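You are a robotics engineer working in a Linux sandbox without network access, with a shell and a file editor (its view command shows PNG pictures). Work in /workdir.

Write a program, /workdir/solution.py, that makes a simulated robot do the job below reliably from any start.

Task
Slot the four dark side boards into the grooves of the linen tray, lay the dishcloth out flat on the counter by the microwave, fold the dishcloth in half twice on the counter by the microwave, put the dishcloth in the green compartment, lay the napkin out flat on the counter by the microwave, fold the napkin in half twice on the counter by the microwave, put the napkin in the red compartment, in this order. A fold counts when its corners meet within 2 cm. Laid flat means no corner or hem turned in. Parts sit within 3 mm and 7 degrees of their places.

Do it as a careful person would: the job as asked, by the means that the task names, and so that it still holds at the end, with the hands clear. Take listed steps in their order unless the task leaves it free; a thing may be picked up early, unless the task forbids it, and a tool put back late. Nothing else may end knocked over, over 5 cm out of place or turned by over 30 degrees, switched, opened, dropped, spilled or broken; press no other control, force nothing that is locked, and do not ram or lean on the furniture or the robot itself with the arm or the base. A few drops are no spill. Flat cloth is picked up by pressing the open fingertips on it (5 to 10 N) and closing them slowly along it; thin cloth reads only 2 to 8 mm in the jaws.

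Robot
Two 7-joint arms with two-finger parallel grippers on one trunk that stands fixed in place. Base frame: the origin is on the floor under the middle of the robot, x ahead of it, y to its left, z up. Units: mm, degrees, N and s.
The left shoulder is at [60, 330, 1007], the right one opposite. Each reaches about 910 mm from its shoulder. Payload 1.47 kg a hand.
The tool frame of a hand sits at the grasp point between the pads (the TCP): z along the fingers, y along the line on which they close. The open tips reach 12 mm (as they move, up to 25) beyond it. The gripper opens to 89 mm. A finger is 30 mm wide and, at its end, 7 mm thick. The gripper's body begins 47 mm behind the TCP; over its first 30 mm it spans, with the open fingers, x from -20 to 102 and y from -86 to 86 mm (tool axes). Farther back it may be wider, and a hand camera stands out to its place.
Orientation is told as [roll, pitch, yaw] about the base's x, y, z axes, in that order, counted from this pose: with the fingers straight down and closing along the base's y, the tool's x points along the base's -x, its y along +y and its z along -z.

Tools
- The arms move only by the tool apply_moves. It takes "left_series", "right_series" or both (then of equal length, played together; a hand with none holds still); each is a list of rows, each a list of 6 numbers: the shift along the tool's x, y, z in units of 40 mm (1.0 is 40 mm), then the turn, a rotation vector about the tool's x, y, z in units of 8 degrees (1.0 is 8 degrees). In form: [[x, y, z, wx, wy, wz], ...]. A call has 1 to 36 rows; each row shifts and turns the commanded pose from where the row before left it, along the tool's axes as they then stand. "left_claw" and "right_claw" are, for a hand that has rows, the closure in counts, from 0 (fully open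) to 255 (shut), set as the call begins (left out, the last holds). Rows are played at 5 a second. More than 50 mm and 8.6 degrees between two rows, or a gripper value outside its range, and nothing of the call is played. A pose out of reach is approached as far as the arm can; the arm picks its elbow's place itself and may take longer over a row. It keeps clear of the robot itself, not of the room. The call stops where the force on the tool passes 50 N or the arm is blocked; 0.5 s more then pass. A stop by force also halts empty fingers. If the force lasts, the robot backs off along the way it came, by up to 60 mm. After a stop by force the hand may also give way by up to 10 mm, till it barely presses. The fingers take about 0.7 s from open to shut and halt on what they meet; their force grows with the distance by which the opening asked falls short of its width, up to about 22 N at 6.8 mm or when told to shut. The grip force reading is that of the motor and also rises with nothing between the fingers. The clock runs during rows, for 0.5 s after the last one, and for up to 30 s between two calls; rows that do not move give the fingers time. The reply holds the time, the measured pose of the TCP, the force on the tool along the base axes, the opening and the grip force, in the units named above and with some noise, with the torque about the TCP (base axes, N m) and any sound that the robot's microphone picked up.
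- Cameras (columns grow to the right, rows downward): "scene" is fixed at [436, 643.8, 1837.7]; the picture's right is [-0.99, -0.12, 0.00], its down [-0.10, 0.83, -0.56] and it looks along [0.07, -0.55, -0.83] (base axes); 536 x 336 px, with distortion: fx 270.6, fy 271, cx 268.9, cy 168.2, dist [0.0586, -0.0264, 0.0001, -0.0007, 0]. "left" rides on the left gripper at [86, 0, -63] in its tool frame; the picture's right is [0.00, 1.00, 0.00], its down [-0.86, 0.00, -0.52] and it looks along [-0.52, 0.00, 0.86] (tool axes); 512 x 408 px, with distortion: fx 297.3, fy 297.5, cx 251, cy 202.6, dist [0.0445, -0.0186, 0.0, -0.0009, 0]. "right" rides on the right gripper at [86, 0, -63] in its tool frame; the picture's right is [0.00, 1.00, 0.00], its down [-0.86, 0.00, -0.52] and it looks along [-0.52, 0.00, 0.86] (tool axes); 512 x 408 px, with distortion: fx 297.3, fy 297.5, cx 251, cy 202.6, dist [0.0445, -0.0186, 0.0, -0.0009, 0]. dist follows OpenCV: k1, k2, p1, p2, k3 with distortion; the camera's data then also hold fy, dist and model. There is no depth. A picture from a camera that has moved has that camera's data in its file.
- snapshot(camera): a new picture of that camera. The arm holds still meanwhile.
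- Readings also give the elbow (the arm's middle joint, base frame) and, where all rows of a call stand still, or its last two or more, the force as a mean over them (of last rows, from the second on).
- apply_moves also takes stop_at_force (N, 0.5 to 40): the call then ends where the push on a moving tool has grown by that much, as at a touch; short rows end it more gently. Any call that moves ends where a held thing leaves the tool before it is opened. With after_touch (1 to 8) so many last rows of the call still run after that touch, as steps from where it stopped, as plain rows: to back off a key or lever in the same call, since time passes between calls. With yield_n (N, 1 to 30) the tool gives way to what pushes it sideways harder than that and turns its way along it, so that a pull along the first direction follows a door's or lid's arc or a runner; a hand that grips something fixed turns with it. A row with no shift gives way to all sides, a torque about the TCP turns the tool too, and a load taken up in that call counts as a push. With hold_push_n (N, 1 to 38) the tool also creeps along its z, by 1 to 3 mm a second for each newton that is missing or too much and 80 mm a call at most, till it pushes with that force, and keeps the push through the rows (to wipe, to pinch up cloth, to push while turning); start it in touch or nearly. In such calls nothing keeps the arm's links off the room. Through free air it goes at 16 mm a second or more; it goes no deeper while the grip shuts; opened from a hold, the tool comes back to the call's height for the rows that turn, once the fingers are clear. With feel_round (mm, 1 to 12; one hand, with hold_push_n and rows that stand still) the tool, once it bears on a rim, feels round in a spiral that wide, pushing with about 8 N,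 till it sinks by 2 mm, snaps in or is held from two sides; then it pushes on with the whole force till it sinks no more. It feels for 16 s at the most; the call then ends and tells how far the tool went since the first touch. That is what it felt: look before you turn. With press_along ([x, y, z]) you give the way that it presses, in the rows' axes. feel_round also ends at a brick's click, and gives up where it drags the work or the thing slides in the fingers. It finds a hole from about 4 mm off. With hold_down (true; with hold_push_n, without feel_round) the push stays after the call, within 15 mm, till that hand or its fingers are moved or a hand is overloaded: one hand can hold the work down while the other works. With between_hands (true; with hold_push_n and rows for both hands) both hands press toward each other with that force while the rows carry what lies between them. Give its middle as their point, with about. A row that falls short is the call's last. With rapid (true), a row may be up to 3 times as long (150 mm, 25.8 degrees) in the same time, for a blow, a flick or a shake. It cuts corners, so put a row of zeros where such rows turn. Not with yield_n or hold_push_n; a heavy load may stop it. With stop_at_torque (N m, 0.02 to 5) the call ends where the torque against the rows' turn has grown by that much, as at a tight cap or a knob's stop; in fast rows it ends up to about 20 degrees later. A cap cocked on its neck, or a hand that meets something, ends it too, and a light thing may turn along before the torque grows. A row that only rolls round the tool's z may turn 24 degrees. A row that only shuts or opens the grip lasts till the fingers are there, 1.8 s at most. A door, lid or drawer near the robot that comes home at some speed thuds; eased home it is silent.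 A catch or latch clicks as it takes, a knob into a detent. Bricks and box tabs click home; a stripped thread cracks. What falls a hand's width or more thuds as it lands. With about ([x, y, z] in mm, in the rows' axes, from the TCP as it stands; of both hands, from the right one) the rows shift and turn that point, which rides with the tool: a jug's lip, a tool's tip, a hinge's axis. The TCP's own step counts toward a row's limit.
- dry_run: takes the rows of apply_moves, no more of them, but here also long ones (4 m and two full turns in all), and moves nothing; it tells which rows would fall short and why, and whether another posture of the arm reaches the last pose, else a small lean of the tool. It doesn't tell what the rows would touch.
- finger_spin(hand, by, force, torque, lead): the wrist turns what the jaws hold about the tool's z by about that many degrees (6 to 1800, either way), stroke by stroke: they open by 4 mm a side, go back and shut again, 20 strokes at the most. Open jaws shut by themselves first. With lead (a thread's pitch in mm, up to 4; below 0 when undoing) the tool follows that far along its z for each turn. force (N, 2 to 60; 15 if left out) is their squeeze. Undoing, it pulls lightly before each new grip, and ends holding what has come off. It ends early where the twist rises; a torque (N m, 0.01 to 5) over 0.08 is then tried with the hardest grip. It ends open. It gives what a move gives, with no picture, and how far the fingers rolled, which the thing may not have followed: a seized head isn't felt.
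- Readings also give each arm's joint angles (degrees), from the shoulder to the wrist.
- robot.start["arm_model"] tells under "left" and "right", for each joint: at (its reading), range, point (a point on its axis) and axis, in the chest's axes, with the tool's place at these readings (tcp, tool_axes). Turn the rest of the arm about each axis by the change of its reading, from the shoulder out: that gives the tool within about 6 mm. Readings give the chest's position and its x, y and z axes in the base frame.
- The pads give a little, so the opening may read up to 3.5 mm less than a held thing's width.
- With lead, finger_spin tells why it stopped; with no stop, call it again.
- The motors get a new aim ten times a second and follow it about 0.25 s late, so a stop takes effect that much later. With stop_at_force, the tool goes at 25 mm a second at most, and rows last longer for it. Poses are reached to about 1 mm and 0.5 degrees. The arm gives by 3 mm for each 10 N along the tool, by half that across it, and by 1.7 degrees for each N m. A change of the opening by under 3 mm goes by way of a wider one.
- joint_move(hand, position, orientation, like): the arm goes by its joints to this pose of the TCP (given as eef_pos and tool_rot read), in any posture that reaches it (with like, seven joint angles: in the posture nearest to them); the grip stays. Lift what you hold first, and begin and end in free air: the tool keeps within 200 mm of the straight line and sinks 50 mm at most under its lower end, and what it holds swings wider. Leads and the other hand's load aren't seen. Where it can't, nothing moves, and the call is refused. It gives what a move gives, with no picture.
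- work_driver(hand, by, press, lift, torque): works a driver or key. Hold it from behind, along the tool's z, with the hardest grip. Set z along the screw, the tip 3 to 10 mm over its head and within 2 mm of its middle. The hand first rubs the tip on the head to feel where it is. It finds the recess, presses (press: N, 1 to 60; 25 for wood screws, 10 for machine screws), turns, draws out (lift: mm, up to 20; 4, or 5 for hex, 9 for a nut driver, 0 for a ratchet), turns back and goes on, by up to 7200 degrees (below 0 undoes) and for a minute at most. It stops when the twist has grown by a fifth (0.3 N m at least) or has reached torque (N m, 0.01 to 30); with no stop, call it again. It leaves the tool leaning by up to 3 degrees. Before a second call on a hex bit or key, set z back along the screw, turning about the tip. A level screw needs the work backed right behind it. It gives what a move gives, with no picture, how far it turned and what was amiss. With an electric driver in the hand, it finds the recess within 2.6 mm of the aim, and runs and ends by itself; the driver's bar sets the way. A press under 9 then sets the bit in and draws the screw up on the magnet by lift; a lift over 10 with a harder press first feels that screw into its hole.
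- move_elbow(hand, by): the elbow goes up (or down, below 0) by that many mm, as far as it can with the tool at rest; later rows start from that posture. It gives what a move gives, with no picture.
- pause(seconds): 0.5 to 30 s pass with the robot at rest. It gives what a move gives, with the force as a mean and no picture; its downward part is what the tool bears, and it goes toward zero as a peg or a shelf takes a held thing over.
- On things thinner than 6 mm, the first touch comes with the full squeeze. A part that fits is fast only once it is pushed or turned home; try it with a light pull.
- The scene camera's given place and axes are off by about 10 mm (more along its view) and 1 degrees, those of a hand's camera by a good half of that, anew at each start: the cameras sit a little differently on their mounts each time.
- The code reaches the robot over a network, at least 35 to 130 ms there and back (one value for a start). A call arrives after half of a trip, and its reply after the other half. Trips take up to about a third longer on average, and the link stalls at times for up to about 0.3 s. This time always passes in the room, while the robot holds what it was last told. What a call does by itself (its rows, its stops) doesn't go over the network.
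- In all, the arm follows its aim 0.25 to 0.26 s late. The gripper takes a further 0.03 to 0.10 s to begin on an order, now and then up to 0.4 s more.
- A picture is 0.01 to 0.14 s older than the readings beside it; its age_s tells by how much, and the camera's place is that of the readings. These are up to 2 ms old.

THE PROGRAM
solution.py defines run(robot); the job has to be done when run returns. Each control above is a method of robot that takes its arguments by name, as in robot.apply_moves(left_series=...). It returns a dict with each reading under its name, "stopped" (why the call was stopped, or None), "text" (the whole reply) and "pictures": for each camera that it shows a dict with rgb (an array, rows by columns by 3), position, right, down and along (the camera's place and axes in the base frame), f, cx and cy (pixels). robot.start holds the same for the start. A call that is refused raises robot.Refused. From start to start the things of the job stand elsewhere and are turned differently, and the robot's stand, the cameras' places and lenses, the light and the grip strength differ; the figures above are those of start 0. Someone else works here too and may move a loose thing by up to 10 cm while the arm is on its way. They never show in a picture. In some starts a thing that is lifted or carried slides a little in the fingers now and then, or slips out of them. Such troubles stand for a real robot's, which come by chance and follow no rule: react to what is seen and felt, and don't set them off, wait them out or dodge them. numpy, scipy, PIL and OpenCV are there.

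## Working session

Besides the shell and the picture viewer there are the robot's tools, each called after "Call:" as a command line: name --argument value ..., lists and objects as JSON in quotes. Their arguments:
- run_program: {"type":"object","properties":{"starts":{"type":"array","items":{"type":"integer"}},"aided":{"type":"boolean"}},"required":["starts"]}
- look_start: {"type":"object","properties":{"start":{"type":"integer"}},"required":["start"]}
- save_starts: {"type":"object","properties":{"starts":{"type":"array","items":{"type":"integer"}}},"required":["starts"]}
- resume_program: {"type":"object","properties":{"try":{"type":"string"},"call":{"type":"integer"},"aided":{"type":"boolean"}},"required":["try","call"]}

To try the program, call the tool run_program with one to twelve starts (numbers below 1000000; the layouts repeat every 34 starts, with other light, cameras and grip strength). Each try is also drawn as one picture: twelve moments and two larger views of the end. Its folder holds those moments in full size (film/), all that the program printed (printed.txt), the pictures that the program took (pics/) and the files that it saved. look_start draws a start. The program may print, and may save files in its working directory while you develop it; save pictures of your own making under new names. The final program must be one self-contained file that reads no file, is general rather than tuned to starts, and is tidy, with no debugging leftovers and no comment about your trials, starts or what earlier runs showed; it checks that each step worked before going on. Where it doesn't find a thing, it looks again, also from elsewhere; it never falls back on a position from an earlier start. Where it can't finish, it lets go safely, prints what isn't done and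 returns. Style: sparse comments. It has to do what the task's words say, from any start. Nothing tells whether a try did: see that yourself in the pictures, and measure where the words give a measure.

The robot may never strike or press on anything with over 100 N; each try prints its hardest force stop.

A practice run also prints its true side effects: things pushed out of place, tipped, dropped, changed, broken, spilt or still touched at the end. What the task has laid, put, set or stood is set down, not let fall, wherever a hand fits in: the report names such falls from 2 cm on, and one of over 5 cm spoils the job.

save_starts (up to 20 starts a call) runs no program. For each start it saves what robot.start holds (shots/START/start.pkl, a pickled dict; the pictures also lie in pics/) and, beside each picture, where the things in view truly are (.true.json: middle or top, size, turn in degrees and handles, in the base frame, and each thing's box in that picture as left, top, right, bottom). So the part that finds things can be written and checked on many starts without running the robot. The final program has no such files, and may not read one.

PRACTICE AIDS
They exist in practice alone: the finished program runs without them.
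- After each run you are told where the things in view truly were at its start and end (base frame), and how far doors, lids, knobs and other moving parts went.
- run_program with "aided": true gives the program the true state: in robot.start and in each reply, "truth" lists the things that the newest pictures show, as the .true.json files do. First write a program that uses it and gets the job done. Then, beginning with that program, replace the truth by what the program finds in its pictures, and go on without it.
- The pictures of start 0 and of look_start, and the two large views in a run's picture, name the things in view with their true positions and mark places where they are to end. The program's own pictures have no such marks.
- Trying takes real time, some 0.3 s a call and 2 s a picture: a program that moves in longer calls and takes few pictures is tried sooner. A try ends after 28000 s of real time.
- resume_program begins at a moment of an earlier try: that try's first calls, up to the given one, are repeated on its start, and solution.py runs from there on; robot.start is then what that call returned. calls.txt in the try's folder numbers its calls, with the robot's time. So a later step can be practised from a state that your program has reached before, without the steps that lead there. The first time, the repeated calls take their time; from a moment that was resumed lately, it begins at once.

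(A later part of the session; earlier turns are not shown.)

```bash
cd /workdir; cat parts/h_fingers.py
```

```text
class Mishap(Exception):
    """A move that went wrong and can be tried again."""


def shortening(gape):
    """How far the fingertips draw back as they open."""
    return 0.00236 * np.maximum(gape - 16, 0) ** 2


class Pinch:
    """A hand's hold on cloth: where the pads meet, the way they close, and how far the hand follows meanwhile."""

    def __init__(self, hand, xy, way, gape, sweep=0.0):
        self.hand, self.xy, self.way, self.gape, self.sweep = hand, xy, way, gape, sweep
        self.yaw = None

    @classmethod
    def of_hem(cls, hand, tip, way, across):
        """Beside the point tip; way is square to the hem and across runs along it."""
        return cls(hand, tip + BITE * way + 9 * across, way, BITE + 11, BITE / 2 + 5)

    def raised(self, rise):
        return pose(self.xy, rise, self.yaw)


class Line:
    """A line of the cloth that both hands hold; at each of its ends, the cloth lies toward that end's body."""

    def __init__(self, pinches, ends, bodies, length=None):
        self.pinches, self.ends, self.bodies = pinches, ends, bodies
        self.length = length or np.linalg.norm(ends[0] - ends[1])
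        self.sense = np.sign(cross(bodies[0] + bodies[1], ends[0] - ends[1]))

    def left(self, way):
        return self.sense * heading(bearing(way) + 90)

    def twist(self, body, way):
        """How far a hand turns till its end lies toward way, without the arms crossing."""
        swing = nearest(bearing(self.left(way)), 90) - nearest(bearing(self.ends[0] - self.ends[1]), 90)
        return nearest(bearing(way) - bearing(body), swing)

    def lifted(self, stages):
        return {p.hand: [shifted(p.raised(rise), along * body) for along, rise in stages]
                for p, body in zip(self.pinches, self.bodies)}

    def swung(self, base, way, low, high):
        """Waypoints that turn the line about its middle on the way to base, so that it stays taut."""
        start, end = self.lifted([(0, low)]), self.paths(base, way, [(0, high)])
        chords = [(p["left"][0] - p["right"][0])[:2] for p in (start, end)]
        paths = {hand: np.linspace(start[hand][0], end[hand][0], 5) for hand in HANDS}
        turned = heading(np.linspace(*(nearest(bearing(chord), 90) for chord in chords), 5)).T
        bulge = turned * np.linspace(*np.linalg.norm(chords, axis=1), 5)[:, None] - np.linspace(*chords, 5)
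        for hand in HANDS:
            paths[hand][:, :2] += SIDE[hand] * bulge / 2
        return paths

    def paths(self, base, way, stages):
        """Waypoints for stages, each the hands' distance from base toward way and their rise."""
        paths = {}
        for p, end, body in zip(self.pinches, self.ends, self.bodies):
            twist = self.twist(body, way)
            aside = (self.length / 2 - abs(cross(body, p.xy - end))) * SIDE[p.hand] * self.left(way)
            paths[p.hand] = [pose(base + along * way + aside, rise, p.yaw + twist) for along, rise in stages]
        return paths


class Clamp:
    """The left hand's flat hold on a hem: how deep, and how far from its left corner."""

    LEAN, CANT = 45.0, 20.0

    def __init__(self, depth, inset):
        self.depth, self.inset = depth, inset

    @classmethod
    def tips(cls, xy, rise, way, lean=LEAN):
        """Fingers that lean toward way, with the wrist swung aside so that it clears the shoulder."""
        square = pose(xy, rise, bearing(way) + 270, lean * way)
        cant = Rotation.from_euler("y", cls.CANT, degrees=True).as_matrix()
        return pose_of(square[:3], axes(square) @ cant, square[3])

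    def paths(self, corner, way, stages):
        """Waypoints for stages, each a shift toward way, a rise and a lean."""
        base = corner + self.depth * way - self.inset * heading(bearing(way) + 90)
        return {"left": [self.tips(base + along * way, rise, way, lean) for along, rise, lean in stages]}


class Fingers:
    """Works on cloth with poses that give the fingertips' place and their rise over the counter."""

    HULL = np.array([(x, y * share, z) for share in (-1, -0.5, 0, 0.5, 1) for x, y, z in
                     [(-20, 80, -47), (20, 80, -47), (-20, 80, -77), (20, 80, -77), (60, 25, -47), (102, 25, -47),
                      (105, 25, -77), (-40, 40, -105), (-42, 42, -140), (-45, 45, -180), (-15, 40, 0), (15, 40, 0)]])

    def __init__(self, place):
        self.place, self.arms = place, place.arms

    def tcp(self, hand, tips, way=None):
        p = upright = shifted(tips, z=self.place.counter + TIP)
        spare = max(0, int(60 - np.linalg.norm(tips[4:])))
        for _ in range(3):
            p = np.r_[upright[:4], self.arms.reaching(hand, np.r_[p[:4], tips[4:]], way, spare)[4:]]
            frame = axes(p)
            p = shifted(p, -TIP * frame[:2, 2], 15 * abs(frame[2, 0]) - TIP * (1 + frame[2, 2]))
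        return p

    def straddling(self, pinch):
        """The open fingertips' pose, level on both sides of the hem; None if the hand can't get there."""
        hand, tray = pinch.hand, self.place.tray
        tips = shifted(pinch.raised(0), -pinch.sweep * pinch.way)
        p = self.tcp(hand, tips, heading(nearest(pinch.yaw, bearing(self.arms.outward(hand, tips)), 180)))
        hull = p[:3] + self.HULL @ axes(p).T
        room = hull[:, 2] - self.place.counter - BOARD_TOP * (np.abs(tray.local(hull[:, :2])) < TRAY_HALF + 6).all(1)
        return np.r_[tips[:4], p[4:]] if room.min() > 6 and self.arms.span(hand, p) < ARM_SPAN + 3 else None

    def wind(self, pinch, goal, twist):
        """Choose the wrist's turn so that it can twist on the way to goal; returns how awkward that is."""
        strains, square = {}, bearing(pinch.way)
        for skew, turns in itertools.product((0, 20, -20), np.arange(-630, 631, 180)):
            pinch.way, pinch.yaw = heading(square + skew), square + skew + turns
            ends = SIDE[pinch.hand] * np.array([pinch.yaw + turn - bearing(self.arms.outward(pinch.hand, xy))
                                                for turn, xy in ((0, pinch.xy), (twist, goal))])
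            start = self.straddling(pinch) if np.abs(ends - 180).max() < 168 else None
            strains[skew, turns] = (np.inf if start is None else
                                    abs(ends.mean() - 205) + 8 * np.linalg.norm(start[4:]) + 7 * abs(skew))
        skew, turns = min(strains, key=strains.get)
        pinch.way, pinch.yaw = heading(square + skew), square + skew + turns
        return strains[skew, turns]

    def can_lay(self, line, base, way):
        return all(self.wind(p, base + 115 * SIDE[p.hand] * line.left(way), line.twist(body, way)) < np.inf
                   for p, body in zip(line.pinches, line.bodies))

    def move(self, paths, **options):
        paths = {hand: [self.tcp(hand, p) for p in np.atleast_2d(path)] for hand, path in paths.items()}
        stopped = self.arms.move(paths, **options)
        if stopped:
            raise Mishap(stopped)

    def carry(self, paths, step=20, turn=8, **options):
        self.move(paths, step=step, turn=turn, **options)
        if not all(map(self.holds, paths)):
            raise Mishap("the cloth slipped out")

    def pinch(self, pinches, press=10):
        """Press both fingertips down, and sweep the cloth up to the inner one with the outer one."""
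        arms = self.arms
        for p in pinches:
            outer = p.xy - (p.sweep + p.gape / 2) * p.way
            p.xy = p.xy + p.way * next((d for d in range(30) if self.place.inland(outer + d * p.way) > 4), 0)
        starts = {p.hand: self.straddling(p) for p in pinches}
        if any(p is None for p in starts.values()):
            raise Mishap("out of reach")
        gapes = np.linspace(pinches[0].gape, 0, 5)
        shortened = shortening(gapes)
        self.move({hand: [shifted(p, z=110), shifted(p, z=25)] for hand, p in starts.items()},
                  step=[90, 35], grip=gapes[0], rest=1)
        arms.aim.update({hand: arms.measured(hand) for hand in starts})
        self.move({hand: shifted(p, z=-shortened[0] - 2) for hand, p in starts.items()}, step=8)
        for gape, growth in zip(gapes[1:], -np.diff(shortened)):
            for _ in range(6 if gape == gapes[1] else 2 if gape > 20 else 0):
                tilts = {p.hand: 1.2 * self.rocks(p) for p in pinches}
                if not any(tilts.values()) and min(arms.force(hand)[2] for hand in starts) > 0.65 * press:
                    break
                arms.move({p.hand: self.bearing_down(p, press, 0, tilts[p.hand]) for p in pinches})
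            arms.move({p.hand: shifted(self.bearing_down(p, press, p.sweep / 5, 0), z=growth) for p in pinches}, grip=gape)
        for hand in starts: say(arms, hand, "shut")  #D
        if not all(map(self.holds, starts)):
            raise Mishap("the pinch came up empty")

    def rocks(self, pinch):
        """Whether the inner fingertip bears nearly all of the push."""
        arms, hand = self.arms, pinch.hand
        force = arms.force(hand)
        moment = 1000 * np.array(arms.reading[hand + "_moment"]) - np.cross(TIP * axes(arms.aim[hand])[:, 2], force)
        return force[2] > 3 and cross(moment, pinch.way) > 0.22 * force[2] * (arms.width(hand) + 7)

    def bearing_down(self, pinch, press, sweep, tilt):
        """The hand's next pose: nearer to the wanted push, and with the outer fingertip tilted down."""
        aim = self.arms.aim[pinch.hand]
        rise = (0.25 if sweep else 0.5) * (self.arms.force(pinch.hand)[2] - press) - 0.2 * tilt
        place = aim[:3] + np.r_[(sweep - np.radians(tilt) * TIP) * pinch.way, rise]
        return pose_of(place, lean_matrix(tilt * pinch.way) @ axes(aim), aim[3])

    def scoop(self, root, way, overhang, inset):
        """Lift a hem that overhangs the counter's edge at root with one finger, and shut the other on it."""
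        along, across, depth = heading(Clamp.LEAN - 90), heading(Clamp.LEAN), overhang - 6

        def lifting(slope, gape, back=0, up=0):
            lower = (overhang + 1) * heading(180 - slope) + depth * along + (-back, up)
            ahead, rise = lower + gape / 2 * across + shortening(gape) * along
            return Clamp.tips(root + ahead * way, rise, way)

        self.move({"left": [Clamp.tips(root + 30 * way, 130, way, 0), lifting(0, 76, 25, 45)]}, step=70, grip=76)
        self.move({"left": [lifting(-40, 76, 31), lifting(-40, 76, 3, -3)]}, step=12, rest=1)
        watch(self, "under")  #D
        self.move({"left": [lifting(slope, 76, 3) for slope in range(-30, 41, 10)]})
        for gape in (48, 28, 12, 0):
            self.move({"left": lifting(90 - Clamp.LEAN, gape)}, grip=gape)
        watch(self, "shut")  #D
        if not self.holds("left"):
            self.move({"left": [lifting(45, 0, 50, 20), lifting(45, 0, 40, 120)]}, step=30)
            raise Mishap("the hem was missed")
        return Clamp(depth, inset)

    def holds(self, hand):
        return 1 < self.arms.width(hand) < 25

    def let_go(self, hands, opening=OPEN):
        arms = self.arms
        arms.grip(hands, opening, rest=1)
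        arms.move({hand: [shifted(arms.aim[hand], z=z) for z in (30, 110)] for hand in hands}, step=[15, 45])
```

```bash
cd /workdir; cat parts/i_linen.py
```

```text
class Linen:
    """Flattens, folds and stows one cloth on the counter to the left of the tray."""

    def __init__(self, place, colour):
        self.place, self.arms, self.colour = place, place.arms, colour
        self.fingers = Fingers(place)
        self.table = place.table
        self.middle = self.table.place(170, 0)
        self.ahead, self.left = heading(self.table.yaw), heading(self.table.yaw + 90)
        self.grid = level_grid(self.table.xy, self.table.yaw, np.arange(-75.0, 545), np.arange(-215.0, 285))
        self.tried, self.areas, self.stroked = [], [], set()
        self.side = CLOTH_SIDES[colour]
        self.folds, self.turned = 0, False

    def outlines(self, view):
        return cloth_outlines(view, self.colour, self.grid, self.place.counter + 2)

    def see(self):
        for x, y in ((120, -70) if self.folds else (225, 0), (355, 55), (185, -85), (185, 125), (335, -85)):
            outline = next(iter(self.outlines(self.place.overlook(self.table.place(x, y)))), None)
            if outline and outline.whole:
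                note(self, outline)  #D
                return outline
        raise Failure("it was not found")

    def spot(self, x, y):
        """A corner of the square where the cloth is to lie; x and y are signs."""
        return self.middle + CLOTH_SIDE / 2 * (x * self.ahead + y * self.left)

    def open_out(self, outline):
        """Do the most promising of the moves that the outline allows."""
        self.areas.append(outline.area / CLOTH_SIDE ** 2)
        options = sorted(self.options(outline), key=lambda option: -option[0])
        self.turned, self.stroked = False, set()
        for worth, action, details in options:
            did(action.__name__, worth, details)  #D
            before = self.tried
            self.tried = before[-4:] + [corner.xy for corner in details if isinstance(corner, Corner)]
            if action(*details):
                return
            self.tried = before
        raise Failure("it lies out of reach")

    def options(self, outline):
        def fresh(corner):
            return (corner.score + 0.05) * 0.3 ** sum(np.linalg.norm(corner.xy - xy) < 15 for xy in self.tried)

        if self.turned:
            pair = [outline.corner_at(self.spot(x, -1), x * self.ahead, -self.left) for x in (1, -1)]
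            if all(pair):
                yield 9, self.spread, (*pair, -1)
        for corner in outline.corners:
            out = unit(corner.xy - outline.centre) - 0.7 * corner.inward + (self.middle - outline.centre) / 150
            x, y = np.sign(out @ self.ahead - 0.6), np.sign(out @ self.left)
            gain = (self.spot(x, y) - corner.xy) @ unit(x * self.ahead + y * self.left)
            hidden = 1.5 - min(*corner.runs, 70) / 70
            yield 0.6 * fresh(corner) * np.clip((gain * hidden - 20) / 60, 0, 1), self.drag, (corner, x, y)
            yield 0.02 * fresh(corner), self.drag, (corner, -y, x)
        for right, left in itertools.permutations(outline.corners[:7], 2):
            chord = left.xy - right.xy
            if not (175 < np.linalg.norm(chord) < CLOTH_SIDE + 10 and -12 < bearing(chord) - self.table.yaw < 165):
                continue
            hems = outline.hem(left, right), outline.hem(right, left)
            body = hems[0] - hems[1] if max(hems) > 0.3 else cross(right.inward + left.inward, chord)
            exposed = np.clip(min(left.runs + right.runs) / 40, 0.3, 1)
            worth = min(fresh(left), fresh(right)) * exposed * (0.35 + 1.2 * max(hems)) * (0.7 if body > 0 else 1.2)
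            yield worth, self.spread, (left, right, np.sign(body))

    def stuck(self):
        """Whether the cloth has stayed doubled through the last moves."""
        return len(self.areas) > 3 and max(self.areas[-3:]) < min(self.areas[-4] + 0.04, 0.7)

    def drag(self, corner, x, y):
        """Draw one corner low over the counter to its place; of a doubled cloth, the top layer only."""
        out = unit(x * self.ahead + y * self.left)
        twist = np.clip(nearest(bearing(-out) - bearing(corner.inward), 0), -130, 130)
        goal = self.spot(x, y) - 36 * out
        pinches = [Pinch.of_hem("left", corner.xy, *hems) for hems in itertools.permutations(corner.hems())]
        for pinch in pinches if self.stuck() else ():
            pinch.xy, pinch.gape = pinch.xy + 16 * corner.inward, 40
        strains = [self.fingers.wind(pinch, goal, twist) for pinch in pinches]
        if np.isinf(min(strains)):
            return False
        pinch = pinches[np.argmin(strains)]
        self.fingers.pinch([pinch], 5 if self.stuck() else 9)
        start, end = pinch.raised(0), pose(goal, 16, pinch.yaw + twist)
        rise = min(55, np.linalg.norm(goal - pinch.xy) / 4)
        self.fingers.carry({"left": [shifted(0.8 * start + 0.2 * end, z=rise), shifted(end, -20 * out, rise / 5), end]}, 30, 14)
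        self.fingers.let_go(["left"])
        return True

    def spread(self, left, right, sign):
        """Hold one side taut, and draw the cloth in over the counter's edge; a near side is only turned to the right."""
        way = self.left if sign > 0 else -self.ahead
        hems = [corner.hems()[::int(sign) * SIDE[hand]] for hand, corner in zip(HANDS, (left, right))]
        ends = [left.xy, right.xy]
        line = Line([Pinch.of_hem(hand, end, *ways) for hand, end, ways in zip(HANDS, ends, hems)],
                    ends, [ways[1] for ways in hems], self.side + 4)
        if line.sense != sign or not self.fingers.can_lay(line, self.middle, way):
            return False
        self.fingers.pinch(line.pinches, 8)
        if sign > 0:
            self.fingers.carry(line.swung(self.middle - 20 * way - 50 * self.ahead, way, 80, 260), 30, 12)
            self.fingers.carry(line.paths(self.middle, way, [(-50, 120), (-127, 14)]), 25)
            self.turned = True
        else:
            self.fingers.carry(line.swung(self.middle + 120 * way, way, 80, 290), 30, 12)
            self.fingers.carry(line.paths(self.middle, way, [(205, 285), (205, 280), (205, 210), (90, 180), (-60, 95), (-127, 14)]),
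                               [25, 2, 20, 25, 25, 20])
        self.fingers.let_go(HANDS, 26)
        return True

    def smooth(self, outline):
        """Stroke outward over a far corner, where a pinch left its ridge, or over one that is drawn in."""
        for index, corner in enumerate(outline.full_corners()):
            x, y = np.sign(self.table.local(corner) - self.table.local(outline.centre))
            if index not in self.stroked and (x > 0 or outline.depth(corner) < -10):
                break
        else:
            return False
        self.stroked.add(index)
        out = unit(x * self.ahead + (2.2 if x > 0 else 1) * y * self.left)
        did("iron", outline.depth(corner), [corner, bearing(out)])  #D
        path = [pose(corner - 5 * x * self.ahead + along * out, rise, nearest(bearing(out) + 45, 190, 90))
                for along, rise in ((-72, 60), (-72, 10), (-56, 4.6), (12, 4.6), (16, 50))]
        self.fingers.move({"left": path[:2]}, step=[70, 20], grip=22, rest=1)
        self.arms.aim["left"] = self.arms.measured("left")
        self.fingers.move({"left": path[2:]}, step=[6, 10, 25])
        return True

    def first_fold(self, outline):
        """Pinch up the middles of the side hems, let both halves hang, and trail them down together."""
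        near, far = outline.end(self.ahead), outline.end(-self.ahead)[::-1]
        ends = [outline.nearest(a + (self.side / 2 - 4) * unit(b - a)) for a, b in zip(near, far)]
        across = unit(ends[0] - ends[1])
        body, way = heading(bearing(across) - 90), -self.left
        line = Line([Pinch(hand, end - 18 * SIDE[hand] * across, body, 40) for hand, end in zip(HANDS, ends)], ends, [body] * 2)
        log("  ends", np.array(ends))  #D
        centre = self.table.place(line.length / 2 - 16, -110)
        if abs(nearest(bearing(body) - self.table.yaw, 0)) > 25 or not self.fingers.can_lay(line, centre, way):
            return False
        self.fingers.pinch(line.pinches, 8)
        self.fingers.carry(line.lifted([(0, 60), (0, 165)]), 25)
        self.fingers.carry(line.swung(centre - 160 * way, way, 165, 165), 25, 12)
        self.fingers.carry(line.paths(centre, way, [(-160, 157), (-145, 140), (-45, 112), (5, 80), (40, 40), (55, 15)]),
                           [2] + [18] * 5)
        self.fingers.let_go(HANDS, 45)
        self.part()
        self.folds = 1
        return True

    def part(self):
        arms = self.arms
        across = unit((arms.aim["left"] - arms.aim["right"])[:2])
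        arms.move({hand: shifted(arms.aim[hand], 50 * SIDE[hand] * across, 40) for hand in HANDS})
        arms.move({"right": self.place.rest_pose("right")})

    def take_hem(self, outline):
        """Push the folded cloth out over the edge, and grip all layers of its near hem."""
        inset = self.side / 4 - (9 if self.folds == 1 else 4)
        for pushes in range(4):
            x, y = self.table.local(outline.points).T
            aside = y[x < max(x.min(), 0) + 25].max() - inset
            spine = x[np.abs(y - aside) < 15]
            overhang = 3 - spine.min()
            if overhang > 10:
                overhang = max(overhang, self.side / self.folds - 12 - spine.max())
            log("  hem", float(aside), float(3 - spine.min()), float(self.side / self.folds - 12 - spine.max()))  #D
            if overhang > (13 if self.folds == 1 else OVERHANG - 7) or pushes == 3:
                return self.fingers.scoop(self.table.place(0, aside), self.ahead, np.clip(overhang, 13, 38), inset)
            self.push_out(outline, OVERHANG - overhang)
            outline = self.see()

    def push_out(self, outline, distance):
        back = np.mean(outline.end(-self.ahead), axis=0)
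        start, end = (pose(back + along * self.ahead, 3 - shortening(OPEN), self.table.yaw + 180) for along in (27, 14 - distance))
        self.fingers.move({"left": [shifted(start, z=70), start, end, shifted(end, 8 * self.ahead), shifted(end, 15 * self.ahead, 80)]},
                          step=[70, 20, 8, 8, 30], grip=OPEN)

    def second_fold(self, clamp):
        """Draw the strip's lower half in over the edge, and bring the held end back over it."""
        corner, way = self.table.place(32, -35), self.ahead
        stages = [(-110, 120, 15), (-165, 225, 0), (-165, 220, 0), (-125, 135, 0), (-20, 95, -6),
                  (self.side - 100, 110, -6), (75, 75, -4)]
        self.fingers.carry(clamp.paths(corner, way, stages), [25, 25, 2, 20, 20, 20, 18], rest=1)
        watch(self.fingers, "trailed")  #D
        patches = self.outlines(self.arms.look("left"))
        if patches:
            points = np.concatenate([patch.points for patch in patches])
            left, right = (bounding_corner(points, -way, side * self.left) for side in (1, -1))
            mid(self, "l", left, left - corner); mid(self, "r", right, right - corner); tile(self, patches, [left, right]); keep(self, "mid")  #D
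            if np.linalg.norm(left - corner) < 50:
                corner = left
                if abs((left - right) @ way) < 30:
                    way = heading(bearing(left - right) - 90)
        self.fingers.carry(clamp.paths(corner + 3 * self.left, way, [(38, 46, 35), (4, 20, 48)]), 15, rest=1)
        self.unclamp(way)
        self.folds = 2

    def unclamp(self, way):
        arms = self.arms
        watch(self.fingers, "laid")  #D
        arms.grip(["left"], 26)
        arms.move({"left": [shifted(arms.aim["left"], -back * way, up) for back, up in ((25, 10), (35, 35), (0, 120))]},
                  step=[8, 12, 40])
        watch(self.fingers, "left")  #D

    def stow(self, clamp):
        """Carry the folded cloth by all four hems, and trail it down into its compartment."""
        arms, tray = self.arms, self.place.tray
        way = heading(tray.yaw)
        corner = tray.mark(self.colour) - 62 * way + (self.side / 4 - 2) * heading(tray.yaw + 90)
        self.fingers.carry({"left": clamp.tips(arms.aim["left"][:2] + 50 * way, 190, self.ahead, 0)})
        stages = np.array([(40, 175, 0), (105, 160, 0), (105, 152, 0), (105, 110, 8), (80, 96, 16), (35, 60, 24), (3, 25, 28)])
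        self.fingers.carry(clamp.paths(corner, way, stages + (0, TRAY_FLOOR, 0)), [25, 20, 2] + [15] * 4)
        self.unclamp(way)

    def recover(self):
        """Lay down whatever is still held, and clear the hands."""
        arms = self.arms
        arms.aim = {hand: arms.measured(hand) for hand in HANDS}
        holding = [hand for hand in HANDS if self.fingers.holds(hand) and arms.aim[hand][2] > self.place.counter + 75]
        idle = [hand for hand in HANDS if hand not in holding and arms.aim[hand][2] < self.place.counter + 200]
        if idle:
            self.fingers.let_go(idle, 70)
        if len(holding) == 1:
            arms.move({OTHER[holding[0]]: self.place.rest_pose(OTHER[holding[0]])}, step=45)
        if holding:
            shift = self.spot(-0.6, -0.2) - np.mean([arms.aim[hand][:2] for hand in holding], axis=0)
            arms.move({hand: [pose(arms.aim[hand][:2] + shift + along * self.ahead, self.place.counter + rise, arms.aim[hand][3], arms.aim[hand][4:])
                              for along, rise in ((60, 220), (0, 50))] for hand in holding}, step=25)
            self.fingers.let_go(holding, 70)
        self.part()

    def put_away(self):
        for _ in range(14):
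            outline = self.see()
            if self.folds and not outline.oblong(self.side / 2, self.side / self.folds):
                self.folds = 0
            try:
                if self.folds == 2:
                    self.stow(self.take_hem(outline))
                    return
                if self.folds == 1:
                    self.second_fold(self.take_hem(outline))
                elif not (outline.square(self.side, 26) and self.smooth(outline)
                          or outline.square(self.side, 15) and self.first_fold(outline)):
                    self.open_out(outline)
            except Mishap as mishap:
                log("MISHAP", mishap)  #D
                self.recover()
        raise Failure("it could not be laid flat and folded")
```

```bash
cd /workdir; cat parts/d_clothsee.py parts/e_counter.py parts/f_survey.py
```

```text
def disc(radius):
    return cv2.getStructuringElement(cv2.MORPH_ELLIPSE, (2 * radius + 1, 2 * radius + 1))


def cross(a, b):
    return a[..., 0] * b[..., 1] - a[..., 1] * b[..., 0]


def bounding_corner(points, out, aside):
    """Where the outermost hems meet at the corner that lies toward out and aside."""
    near = points[np.linalg.norm(points - points[np.argmax(points @ (out + aside / 2))], axis=1) < 22]
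    return (near @ out).max() * out + (near @ aside).max() * aside


class Corner:
    """A point of a cloth's outline, with the hems that leave it and how much it looks like a true corner."""

    def __init__(self, outline, index):
        self.index = index
        lines, self.runs = [], []
        for way in (1, -1):
            hem = outline[(index + way * np.arange(5, 400)) % len(outline)]
            middle = hem[:22].mean(0)
            along = np.linalg.svd(hem[:22] - middle)[2][0]
            along *= np.sign(along @ (middle - outline[index]))
            stray = np.abs(cross(along, hem - middle)) - 0.1 * np.arange(len(hem))
            lines.append((middle, along))
            self.runs.append(5 + np.argmax(stray > 1.5))
        (a, self.ahead), (b, self.behind) = lines
        self.angle = (bearing(self.behind) - bearing(self.ahead)) % 360
        self.inward = heading(bearing(self.ahead) + self.angle / 2)
        slant = cross(self.ahead, self.behind)
        self.xy = a + self.ahead * cross(b - a, self.behind) / slant if slant > 0.5 else outline[index]
        self.blunt = np.linalg.norm(outline - self.xy, axis=1).min()
        self.score = (np.exp(-((self.angle - 88) / 22) ** 2 - (self.blunt / 5) ** 2)
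                      * np.sqrt(np.prod(np.minimum(self.runs, 70)) / 70 ** 2))

    def hems(self):
        """The ways of its two hems, counter-clockwise along the outline first."""
        return [heading(bearing(self.inward) + turn) for turn in (-45, 45)]


class Outline:
    """A cloth's silhouette on the counter, counter-clockwise in steps of about a millimetre."""

    def __init__(self, points, whole):
        self.points, self.whole = points, whole
        self.polygon = points.astype(np.float32)
        moments = cv2.moments(self.polygon)
        self.area = moments["m00"]
        self.centre = np.array([moments["m10"], moments["m01"]]) / self.area
        ahead, behind = np.roll(points, -16, 0) - points, np.roll(points, 16, 0) - points
        angle = (bearing(behind.T) - bearing(ahead.T)) % 360
        tips = np.flatnonzero((angle < 150) & (angle == ndimage.minimum_filter1d(angle, 25, mode="wrap")))
        self.corners = sorted((Corner(points, i) for i in tips), key=lambda corner: -corner.score)

    def hem(self, first, second):
        """How much the outline from one corner to the next looks like one whole side of the cloth."""
        count = (second.index - first.index) % len(self.points)
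        steps = np.diff(np.roll(self.points, -first.index, 0)[5:max(count - 5, 40):12], axis=0)
        kink = np.abs(nearest(np.diff(bearing(steps.T)), 0)).max()
        return np.exp(-((count - CLOTH_SIDE + 14) / 30) ** 2 - (kink / 60) ** 4)

    def corner_at(self, xy, out, aside):
        """The corner that was laid at xy with its hems square to out and aside; None if it doesn't show."""
        corner = min(self.corners, key=lambda corner: np.linalg.norm(self.points[corner.index] - xy))
        near = self.points[np.linalg.norm(self.points - self.points[corner.index], axis=1) < 22]
        if np.linalg.norm(self.points[corner.index] - xy) > 30:
            return None
        corner.xy, corner.inward = bounding_corner(near, out, aside), -unit(out + aside)
        return corner

    def frame(self):
        """The corners of the smallest rectangle around it, counter-clockwise."""
        box = cv2.boxPoints(cv2.minAreaRect(self.polygon)).astype(float)
        return box[np.argsort(bearing((box - self.centre).T))]

    def tips(self, body=(1, 0)):
        """The outermost point toward each corner of its frame, beginning with the side opposite body."""
        box = self.frame()
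        box = np.roll(box, -np.argmin((box + np.roll(box, -1, 0)) @ body), 0)
        ways = [unit(box[i] - box[i - 1]) + unit(box[i] - box[i - 3]) for i in range(4)]
        return np.array([self.points[np.argmax(self.points @ way)] for way in ways])

    def end(self, body):
        """The left and the right corner of the side opposite body."""
        tips = self.tips(body)
        way = unit(tips[2] + tips[3] - tips[0] - tips[1])
        return [bounding_corner(self.points, -way, heading(bearing(way) + turn)) for turn in (90, -90)]

    def full_corners(self):
        """Where the corners would be if each side ran on as straight as its middle."""
        tips, lines = self.tips(), []
        for a, b in zip(np.roll(tips, 1, 0), tips):
            middle = self.points[np.linalg.norm(self.points - self.nearest((a + b) / 2), axis=1) < 75]
            lines.append((middle.mean(0), np.linalg.svd(middle - middle.mean(0), full_matrices=False)[2][0]))
        return [a + u * cross(b - a, v) / cross(u, v) for (a, u), (b, v) in zip(lines, lines[1:] + lines[:1])]

    def square(self, side, slack):
        """Whether it is the open cloth, with no corner or hem drawn in by more than slack."""
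        tips = self.tips()
        diagonals = np.linalg.norm(tips[:2] - tips[2:], axis=1) / np.sqrt(2)
        if min(np.sqrt(self.area), *diagonals + 8) < side - 8 - slack:
            return False
        dent = max(cv2.pointPolygonTest(tips.astype(np.float32), tuple(point), True) for point in self.points)
        if slack > 20: log("  flat?", round(np.sqrt(self.area)), diagonals.round(), "dent", round(dent), [round(-self.depth(c)) for c in self.full_corners()])  #D
        return dent < 8 + slack and min(map(self.depth, self.full_corners())) > -slack

    def oblong(self, width, length):
        """Whether it is about that rectangle, of whose length some may hang out of sight."""
        sides = np.sort(cv2.minAreaRect(self.polygon)[1])
        log("  folded?", sides.round(), self.area / sides.prod())  #D
        return self.area > 0.85 * sides.prod() and any(
            abs(a - width) < 25 and -50 < b - length < 25 for a, b in (sides, sides[::-1]))

    def nearest(self, xy):
        return self.points[np.argmin(np.linalg.norm(self.points - xy, axis=1))]

    def depth(self, xy):
        return cv2.pointPolygonTest(self.polygon, (float(xy[0]), float(xy[1])), True)


def cloth_dye(view, colour):
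    """Positive where the picture has the cloth's colour."""
    red, blue = view.tints()
    dye = np.minimum(-0.2 - red, -0.08 - blue) if colour == "green" else np.minimum(red - 0.5, blue + 0.25)
    dye[view.rgb.max(2) < 30] = -1
    return dye


def cloth_outlines(view, colour, grid, z):
    """Patches of the cloth's colour with its white stripes filled in, the largest first."""
    mask = (view.sample(cloth_dye(view, colour), grid, z, -1) > 0).astype(np.uint8)
    mask = cv2.morphologyEx(cv2.morphologyEx(mask, cv2.MORPH_OPEN, disc(1)), cv2.MORPH_CLOSE, disc(9))
    outlines = []
    for contour in cv2.findContours(mask, cv2.RETR_EXTERNAL, cv2.CHAIN_APPROX_NONE)[0]:
        if cv2.contourArea(contour) < 2000:
            continue
        points = ndimage.gaussian_filter1d(grid[contour[:, 0, 1], contour[:, 0, 0]], 1, axis=0, mode="wrap")
        if cross(points, np.roll(points, -1, 0)).sum() < 0:
            points = points[::-1]
        walked = np.r_[0, np.cumsum(np.linalg.norm(np.diff(points, axis=0), axis=1))]
        points = np.array([np.interp(np.arange(walked[-1]), walked, axis) for axis in points.T]).T
        pixels = view.project(np.c_[points, np.full(len(points), z)])
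        outlines.append(Outline(points, (pixels > 3).all() and (pixels < np.array(view.rgb.shape[1::-1]) - 4).all()))
    return sorted(outlines, key=lambda outline: -outline.area)


def counter_edge(view, z, origin, yaw, depths, stations):
    """A point and the inward bearing of the straight edge where the light counter begins, going toward yaw."""
    light = np.log(view.rgb.astype(np.float32).mean(2) + 10)
    cloth = np.maximum(cloth_dye(view, "green"), cloth_dye(view, "red")) > 0
    light[cv2.dilate(cv2.erode(cloth.astype(np.uint8), disc(1)), disc(6)) > 0] = np.nan
    edges = []
    for turn in yaw + np.arange(-15.0, 15.1):
        strip = view.sample(light, level_grid(origin, turn, depths, stations), z, np.nan)
        step = np.nan_to_num(np.tanh(2 * (strip[4:] - strip[:-4]))).mean(1)
        edges.append((step.max(), origin + depths[step.argmax() + 2] * heading(turn), turn))
    strength, point, turn = max(edges, key=lambda edge: edge[0])
    log("  edge", float(strength), point, turn)  #D
    return (point, turn) if strength > 0.2 else None


class Workplace:
    """The arms, and what has been measured of the tray and the counter."""

    def __init__(self, robot):
        self.arms = Arms(robot)
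        self.tray = None
        self.counter = None
        self.table = None
        self.left_edge = None

    def rest_pose(self, hand):
        shoulder = self.arms.shoulder[hand]
        return pose(shoulder[:2] + [400, 30 * SIDE[hand]], shoulder[2] + 170, 180 * SIDE[hand])

    def survey(self):
        """Find the tray, and calibrate each hand's camera on its marks."""
        arms = self.arms
        for camera in ("scene", "left", "right"):
            marks = locate_marks(View(arms.robot.start["pictures"][camera]))
            if marks is not None:
                self.tray = Tray.from_marks(marks)
        arms.move({hand: self.rest_pose(hand) for hand in HANDS})
        if self.tray is None:
            self.tray = Tray.from_marks(self.search_tray("right"))
        self.calibrate("left")
        floor = self.tray.z
        arms.move({"left": self.rest_pose("left")})
        self.calibrate("right")
        self.counter = (floor + self.tray.z) / 2 - TRAY_FLOOR

    def search_tray(self, hand):
        arms = self.arms
        for x, y in itertools.product((450, 520), (180, 300, 60)):
            place = arms.shoulder[hand] + [x, -y * SIDE[hand], 260]
            arms.move({hand: arms.reaching(hand, pose(place, place[2], 180 * SIDE[hand], (20, 0)))})
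            marks = locate_marks(arms.look(hand))
            if marks is not None:
                return marks
        raise Failure("the linen tray was not found")

    def calibrate(self, hand):
        arms = self.arms
        stations = [(400, 180, 30, 0.0, -0.2), (330, 100, 15, 0.0, 0.05), (330, 150, 10, 0.3, -0.2),
                    (200, 180, 25, 0.0, -0.05), (320, 200, 0, -0.3, -0.25), (330, 255, 15, 0.0, 0.05)]
        for _ in range(3):
            sightings = []
            for distance, yaw, lean, right, down in stations:
                middle = np.r_[self.tray.xy, self.tray.z]
                lean = lean * arms.outward(hand, middle)
                arms.move({hand: arms.viewpoint(hand, middle, distance, yaw * SIDE[hand], lean, right, down)}, rest=1)
                sightings += self.tray.sightings(arms.look(hand))
            if len(sightings) >= 8:
                tray, mount, misfit = fit_tray(sightings, self.tray, np.zeros(6), True)
                log("calib", hand, len(sightings), tray.xy, tray.z, tray.yaw, mount, misfit)  #D
                if misfit < 0.5:
                    self.tray, arms.mount[hand] = tray, mount
                    return
            self.tray = Tray.from_marks(self.search_tray(hand))
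        raise Failure("the %s camera could not be calibrated" % hand)

    def relocate_tray(self, hand):
        arms, tray = self.arms, self.tray
        for shift in (0, 0, 40, -40):
            target = np.r_[tray.place(0, shift), tray.z]
            above = arms.viewpoint(hand, target, 260, 180 * SIDE[hand] + tray.yaw, 20 * heading(tray.yaw))
            arms.move({hand: above}, step=45, turn=14, rest=1)
            sightings = tray.sightings(arms.look(hand))
            if len(sightings) == 2:
                self.tray = fit_tray(sightings, tray, arms.mount[hand], False)[0]
                log("tray", self.tray.xy, self.tray.yaw)  #D
                return
            tray = Tray.from_marks(self.search_tray(hand))
            tray.z = self.tray.z
        raise Failure("the linen tray was lost")

    def overlook(self, xy):
        """A picture of the counter around xy, with the right hand out of the way."""
        above = self.arms.viewpoint("left", np.r_[xy, self.counter], 470, 180, (22, 0))
        self.arms.move({"left": above, "right": self.rest_pose("right")}, grip=OPEN, rest=1)
        for hand in HANDS:
            self.arms.untwist(hand)
        return self.arms.look("left")

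    def find_table(self):
        """The frame of the free counter: on its front edge, midway between the tray and its left edge."""
        tray = self.tray
        for x, y in ((80, 420), (0, 500), (-40, 350)):
            view = self.overlook(tray.place(x, y))
            front = counter_edge(view, self.counter, tray.place(0, y), tray.yaw,
                                 np.arange(-300.0, -20), np.arange(-150.0, 150, 2))
            side = front and counter_edge(view, self.counter, front[0], front[1] - 90,
                                          np.arange(y - 800.0, y - 500), np.arange(60.0, 260, 2))
            if side:
                left = heading(front[1] + 90)
                self.left_edge = ((side[0] - tray.xy) @ left - TRAY_HALF[1]) / 2 + 9
                self.table = Frame(*(side[0] - self.left_edge * left), self.counter, front[1])
                return
        raise Failure("the counter's edges were not found")

    def inland(self, xy):
        """How far a place is from the counter's nearest edge."""
        x, y = self.table.local(xy)
        return min(x, self.left_edge - y)

    def tray_offset(self, view):
        """How far the marks in this picture lie from where they are expected; None if unseen."""
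        gaps = []
        for _, colour, outline in self.tray.sightings(view):
            rim = view.on_level(outline, self.tray.z) - self.tray.mark(colour)
            gaps.append(np.linalg.lstsq(np.c_[2 * rim, np.ones(len(rim))], (rim ** 2).sum(1), rcond=None)[0][:2])
        return np.mean(gaps, axis=0) if gaps else None
```

```bash
cd /workdir; cat parts/g_boards.py; cat dev/dbg.py; cat dev/t_cloth.py dev/t_all.py dev/mk.sh dev/res.sh
```

```text
class Joiner:
    """Moves the side boards from the rack into the tray's grooves with the right hand."""

    HAND = "right"
    LEAN, DIP, CARRY = 20.0, 2.5, 72.0
    GRASP = np.array([6.0, 4.0])

    def __init__(self, place):
        self.place, self.arms = place, place.arms
        self.top = place.counter + BOARD_TOP
        self.depth = TRAY_FLOOR + BOARD_HEIGHT - BOARD_TOP
        self.grasp = self.GRASP.copy()
        self.waiting = []

    def holding(self, middle, yaw, rise=0.0, dip=0.0):
        """The hand's pose with the held board's top edge at middle, raised, and dipped at its near end."""
        ahead = self.grasp[0] - np.radians(dip) * (BOARD_HEIGHT + self.grasp[1])
        return pose(middle + ahead * heading(yaw), self.top + self.grasp[1] + rise, yaw - 180,
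                    (self.LEAN + dip) * heading(yaw))

    def has_board(self):
        return 2 < self.arms.width(self.HAND) < 8

    def find_boards(self):
        arms, tray = self.arms, self.place.tray
        for spot in ((0, -290), (90, -330), (0, -420), (140, -150)):
            centre, views = tray.place(*spot), []
            for lean in (-10, 10):
                above = arms.viewpoint(self.HAND, np.r_[centre, self.top], 310, -180, (25, lean))
                arms.move({self.HAND: above}, grip=OPEN, rest=1)
                views.append(arms.look(self.HAND))
            boards = [(middle, yaw) for middle, yaw in standing_boards(views, centre, self.top)
                      if min(np.linalg.norm(middle - tray.place(x, y)) for x, y, _ in GROOVES) > 15]
            if boards:
                return sorted(boards, key=lambda board: np.linalg.norm(board[0] - tray.xy))
        raise Failure("no side board was found")

    def fetch(self):
        arms, hand = self.arms, self.HAND
        self.grasp = self.GRASP.copy()
        for _ in range(5):
            self.waiting = self.waiting or self.find_boards()
            middle, yaw = self.waiting.pop(0)
            ahead = middle + 15 * heading(yaw)
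            arms.move({hand: [self.holding(ahead, yaw, self.CARRY), self.holding(ahead, yaw, 36)]},
                      step=[80, 30], grip=22, rest=1)
            rough = middle  #D
            middle = board_close_up(arms.look(hand), middle, yaw, self.top)
            log("closeup", None if middle is None else middle - rough)  #D
            if middle is not None:
                path = [self.holding(middle, yaw, 29), self.holding(middle, yaw)]
                if not arms.move({hand: path}, step=5, stop_at_force=5):
                    arms.grip([hand], 0)
                    if self.has_board():
                        now = arms.measured(hand)
                        self.grasp = np.array([(now[:2] - middle) @ heading(yaw), now[2] - self.top])
                        arms.move({hand: [shifted(arms.aim[hand], z=z) for z in (16, self.CARRY)]}, step=[6, 30])
                        if self.has_board():
                            return
                    arms.grip([hand], 22)
            arms.move({hand: shifted(arms.aim[hand], z=60)}, step=30)
            self.waiting = []
        raise Failure("a side board could not be picked up")

    def line_up(self, groove):
        """Measure the groove and the held board in one picture, with the board's end clear of the tray."""
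        arms, hand = self.arms, self.HAND
        for _ in range(3):
            tray = self.place.tray
            middle, yaw = tray.place(*groove[:2]), tray.yaw + groove[2]
            beyond = tray.place(groove[0] + 30, groove[1])
            arms.move({hand: self.holding(beyond, yaw, self.CARRY)}, step=45, turn=14, rest=1)
            view = arms.look(hand)
            offset = self.place.tray_offset(view)
            if offset is not None and np.linalg.norm(offset) < 2:
                now = arms.measured(hand)
                held = board_close_up(view, now[:2] - self.grasp[0] * heading(yaw), yaw, now[2] - self.grasp[1])
                log("offset", offset, "grasp", self.grasp, "inhand", None if held is None else np.array([heading(yaw), heading(yaw + 90)]) @ (now[:2] - held))  #D
                if held is not None:
                    self.grasp[0] = (now[:2] - held) @ heading(yaw)
                    offset += np.clip((now[:2] - held) @ heading(yaw + 90), -1, 1) * heading(yaw + 90)
                return middle + offset, yaw
            self.place.relocate_tray(hand)
        raise Failure("the linen tray keeps moving")

    def slot(self, middle, yaw):
        """Dip the near corner into the groove, slide it to the groove's end, and lower the rest."""
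        arms, hand = self.arms, self.HAND
        drop = np.radians(self.DIP) * (BOARD_LENGTH / 2 + self.grasp[0])

        def dipped(along, aside, corner_height):
            return self.holding(middle + along * heading(yaw) + aside * heading(yaw + 90), yaw,
                                self.depth + drop + corner_height, self.DIP)

        for aside in (0, 0.8, -0.8, 1.6, -1.6):
            corner = middle + (3 - BOARD_LENGTH / 2) * heading(yaw) + aside * heading(yaw + 90)
            arms.aim[hand] = arms.measured(hand)
            arms.move({hand: [dipped(3, aside, 6), dipped(3, aside, 2)]}, step=[25, 4])
            arms.settle(hand, dipped(3, aside, 2), np.r_[corner, self.place.tray.z + 2], 0.45)
            arms.aim[hand] = dipped(3, aside, 2 + arms.measured(hand)[2] - dipped(3, aside, 2)[2])
            arms.move({hand: dipped(3, aside, -4.5)}, step=2, stop_at_force=2.5)
            say(arms, hand, "corner %s" % (arms.measured(hand) - dipped(3, 0, 0)).round(1))  #D
            if arms.measured(hand)[2] < dipped(3, aside, -1.4)[2]:
                break
        else:
            return False
        for along in (-1.5, -3):
            arms.move({hand: dipped(along, aside, -4.5)}, step=2)
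            say(arms, hand, "slid %s" % (arms.measured(hand) - dipped(0, 0, 0)).round(1))  #D
            level = self.holding(middle + (along + 1) * heading(yaw) + aside * heading(yaw + 90), yaw)
            arms.move({hand: [dipped(along, aside, -9.3), shifted(level, z=1.5), shifted(level, z=-3)]},
                      step=2, turn=1, stop_at_force=6)
            say(arms, hand, "down %s" % (arms.measured(hand) - level).round(1))  #D
            if arms.measured(hand)[2] < level[2] + 4:
                return True
        return False

    def release_and_press(self, middle, yaw):
        """Let go, and press on the top edge to feel that the board is home."""
        arms, hand = self.arms, self.HAND
        arms.grip([hand], 18)
        over = pose(middle, self.top + 36, yaw - 180, self.LEAN * heading(yaw))
        arms.move({hand: [shifted(arms.aim[hand], z=34), over]}, step=20)
        arms.move({hand: [over, over, shifted(over, z=-16)]}, step=3, grip=0, stop_at_force=4)
        say(arms, hand, "pressed %.1f" % (arms.measured(hand)[2] - self.top))  #D
        arms.move({hand: shifted(over, z=20)})

    def build(self):
        for groove in GROOVES:
            self.fetch()
            middle, yaw = self.line_up(groove)
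            if not self.slot(middle, yaw):
                raise Failure("slot")
            self.release_and_press(middle, yaw)
            self.place.relocate_tray(self.HAND)


import time as _time, pickle as _pickle
_T0=_time.time(); _S={'tiles':[],'calls':0}
def log(*a):
    with open('log.txt','a') as f: f.write(' '.join(str(np.round(x,1).tolist()) if isinstance(x,np.ndarray) else (f'{x:.2f}' if isinstance(x,float) else str(x)) for x in a)+'\n')
def say(a,h,tag=''):
    l=a.reading
    log(tag,h[0],'t',l['clock'],'rt',round(_time.time()-_T0),a.measured(h),'F',l[h+'_force'],'w',l[h+'_grip_width'],l[h+'_gripper_force'],'q',[round(x) for x in l[h+'_joint angles']])
def which(robot):
    p=robot.start['pictures']['scene']['position'][0]
    T={0:436,1:427.6,2:1085.6,4:776.3,6:1123.1,9:685.9,16:1131.3,21:944.0,24:1114.7,26:1128.9,27:476.8,31:317.7}
    return min(T,key=lambda k:abs(T[k]-p))
def run(robot):
    import traceback
    try: trial(robot)
    except Exception: log(traceback.format_exc()[-600:])
def dbg_look(a,cam):
    r=a.robot.snapshot(camera=cam); v=View(r['pictures'][cam],a.mount[cam]); _S['view']=v; _S['truth']=r.get('truth',[]); _S['t']=r.get('clock',a.reading['clock'])
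    return v
def true_cloth(colour):
    for t in _S['truth']:
        if t['name']==('dishcloth' if colour=='green' else 'napkin'): return t
def gaps(t):
    c=np.array(t['own_corners']); d=np.linalg.norm(c[:,None]-c,axis=2)
    if d.max()<90: return 'GAP4 %d'%d.max()
    s=np.sort(d[np.triu_indices(4,1)])
    return 'GAP2 %d %d'%(s[0],s[1]) if s[1]<70 and s[2]>200 else ''
def tile(c,outs,marks=(),grid=None,z=2):
    g=(c.grid if grid is None else grid)[::-1,::-1]; v=_S['view']; im=v.sample(v.rgb,g,c.place.counter+z).copy()
    e0=g[1,0]-g[0,0]; e1=g[0,1]-g[0,0]
    px=lambda p:(int(round((p[:2]-g[0,0])@e1/(e1@e1))),int(round((p[:2]-g[0,0])@e0/(e0@e0))))
    for q in outs:
        for k in q.corners[:5]:
            if k.score>0.03: cv2.line(im,px(k.xy),px(k.xy+20*k.inward),(0,255,255),2); cv2.putText(im,'%d'%(100*k.score),px(k.xy-14*k.inward),0,0.6,(0,0,255),2)
    t=true_cloth(c.colour)
    for k in (t['own_corners'] if t else []): cv2.circle(im,px(np.array(k)),4,(255,255,0),-1)
    for m in marks: cv2.drawMarker(im,px(np.array(m)),(255,0,255),0,14,2)
    _S['tiles'].append(im); _S['px']=px; flush()
def flush(): cv2.imwrite('tile%02d.jpg'%len(_S['tiles']),_S['tiles'][-1][...,::-1])
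def note(c,o):
    _S['colour']=c.colour; _S['c']=c
    t=true_cloth(c.colour); tile(c,[o]); keep(c,'see',o.points)
    log('see#%d'%len(_S['tiles']),'t',_S['t'],round(o.area),*((np.array(t['own_corners']).astype(int).tolist(),t['lies_open'],int(t['top_z']),gaps(t)) if t else ()))
def did(name,worth,details):
    log('  do',name,float(worth),[getattr(d,'xy',np.array(d)).round().tolist() for d in details])
    im=_S['tiles'][-1]
    cv2.putText(im,name+' '+' '.join(str(int(d)) for d in details if np.isscalar(d)),(5,25),0,0.9,(255,0,255),2)
    for d in details:
        if hasattr(d,'xy'): cv2.circle(im,_S['px'](d.xy),14,(255,0,255),2)
    flush()
def mid(c,h,p,gap):
    t=true_cloth(c.colour)
    log('  mid',h[0],p.round(),np.round(gap),[[int(x) for x in k] for k in t['own_corners'] if np.linalg.norm(k[:2]-p)<60] if t else '')
def final(c):
    w=c.place; a=w.arms; T=w.tray
    a.move({'left':a.viewpoint('left',np.r_[T.mark(c.colour),T.z],300,130,(20,-25))},rest=1); a.look('left')
    tile(c,[],grid=level_grid(T.mark(c.colour),T.yaw,np.arange(-150,150,.5),np.arange(-125,125,.5)),z=20); t=true_cloth(c.colour); keep(c,'final')
    if t: log('final#%d'%len(_S['tiles']),'t',_S['t'],(np.array(t['centre'][:2])-T.mark(c.colour)).round(),np.array(t['own_corners']).astype(int).tolist(),t['lies_open'],int(t['top_z']),gaps(t))
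def peek(c,tag):
    if not _S.get('peek'): return
    c.arms.look('left'); t=true_cloth(c.colour); log(' ',tag,t and np.array(t['own_corners']).astype(int).tolist(),[(c.arms.width(h),c.arms.force(h).round().tolist()) for h in HANDS])
def keep(c,kind,extra=None):
    v=_S['view']; _S['kept']=_S.get('kept',0)+1
    _pickle.dump(dict(kind=kind,tile=len(_S['tiles']),colour=c.colour,folds=c.folds,picture=v.picture,mount=c.arms.mount['left'],tray=vars(c.table),truth=true_cloth(c.colour),extra=extra,aim=c.arms.aim),open('k%03d.pkl'%_S['kept'],'wb'))
def judge(c,o):
    t=true_cloth(c.colour); k=np.array(t['own_corners']); d=np.linalg.norm(k[:,None]-k,axis=2); s=np.sort(d[np.triu_indices(4,1)])
    if c.folds or len(c.areas)>=_S.get('most',8): return True
    return t['lies_open']>=0.95 and s[0]>268 and max(o.depth(p) for p in k)<5 and k[:,2].max()<925
def lifted(c,behind):
    t=true_cloth(c.colour); keep(c,'lift',behind); log('  lifted',behind,t and np.array(t['own_corners']).astype(int).tolist(),[c.arms.width(h) for h in HANDS])
def watch(f,tag):
    a=f.arms; T=f.place.table; cam='right' if _S.get('watch') else 'left'
    if tag=='under' and cam=='right':
        p=pose((0,0),0,-90,(0,88)); p[:3]=np.r_[T.place(-25,-430),T.z+150]-axes(p)@[86,0,-63]; a.move({'right':p},step=60)
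    if cam=='left' and tag not in('shut','laid'): return
    v=a.look(cam); _S['w']=_S.get('w',0)+1; im=v.rgb[...,::-1].copy(); cv2.putText(im,tag,(5,45),0,0.8,(255,0,255),2); cv2.imwrite('w%02d.jpg'%_S['w'],im)
    t=true_cloth(_S['colour']); log('  w',tag,t and np.array(t['own_corners']).astype(int).tolist(),a.width('left'),a.force('left'),a.measured('left').round()); keep(_S['c'],tag)
    if tag=='shut' and _S['c'].folds==2 and cam=='right': a.move({'right':f.place.rest_pose('right')})
def trial(robot):
    w=Workplace(robot); a=w.arms; w.survey(); w.find_table()
    _pickle.dump((a.mount,vars(w.tray)),open('cal.pkl','wb'))
    for colour in ('green','red'):
        c=Linen(w,colour); c.put_away(); final(c)
def trial(robot):
    w=Workplace(robot); a=w.arms; w.survey()
    _pickle.dump((a.mount,vars(w.tray)),open('cal.pkl','wb'))
    try: Joiner(w).build()
    except Failure as f: log('FAIL boards',f); a.grip(['right'],30); a.move({'right':shifted(a.aim['right'],z=80)})
    say(a,'right','BOARDS'); w.find_table()
    for colour in ('green','red'):
        c=Linen(w,colour); c.put_away(); final(c)
#!/bin/bash
# mk.sh tailfile
cd /workdir; cat parts/[a-y]_*.py dev/dbg.py > dev/sol.py; cat dev/sol.py "$1" > solution.py; python3 -m py_compile solution.py
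#!/bin/bash
# res.sh tail rundir : build with the calibration of that run inlined
cd /workdir; python3 - "$2" > /tmp/cal.py <<'P'
import pickle,sys
m,T=pickle.load(open('runs/'+sys.argv[1]+'/cal.pkl','rb'))
print('''def resumed(robot):
    w=Workplace(robot); w.arms.mount={h:np.array(v) for h,v in %r.items()}; w.tray=Tray(%f,%f,%f,%f); w.counter=w.tray.z-16
    _pickle.dump((w.arms.mount,vars(w.tray)),open('cal.pkl','wb'))
    w.table=Frame(*w.tray.place(-145,415),w.counter,w.tray.yaw); w.left_edge=230
    return w
_Arms=Arms
class Arms(_Arms):
    def __init__(s,robot):
        robot.start.setdefault('pictures',{})
        for h in HANDS: robot.start['pictures'][h]=robot.snapshot(camera=h)['pictures'][h]
        robot.start.setdefault('arm_model',{h:{'point':[[60,330*SIDE[h],0]]} for h in HANDS})
        _Arms.__init__(s,robot)
'''%({h:v.tolist() for h,v in m.items()},*T['xy'],T['z'],T['yaw']))
P
cat /tmp/cal.py "$1" > /tmp/tail.py; dev/mk.sh /tmp/tail.py
```

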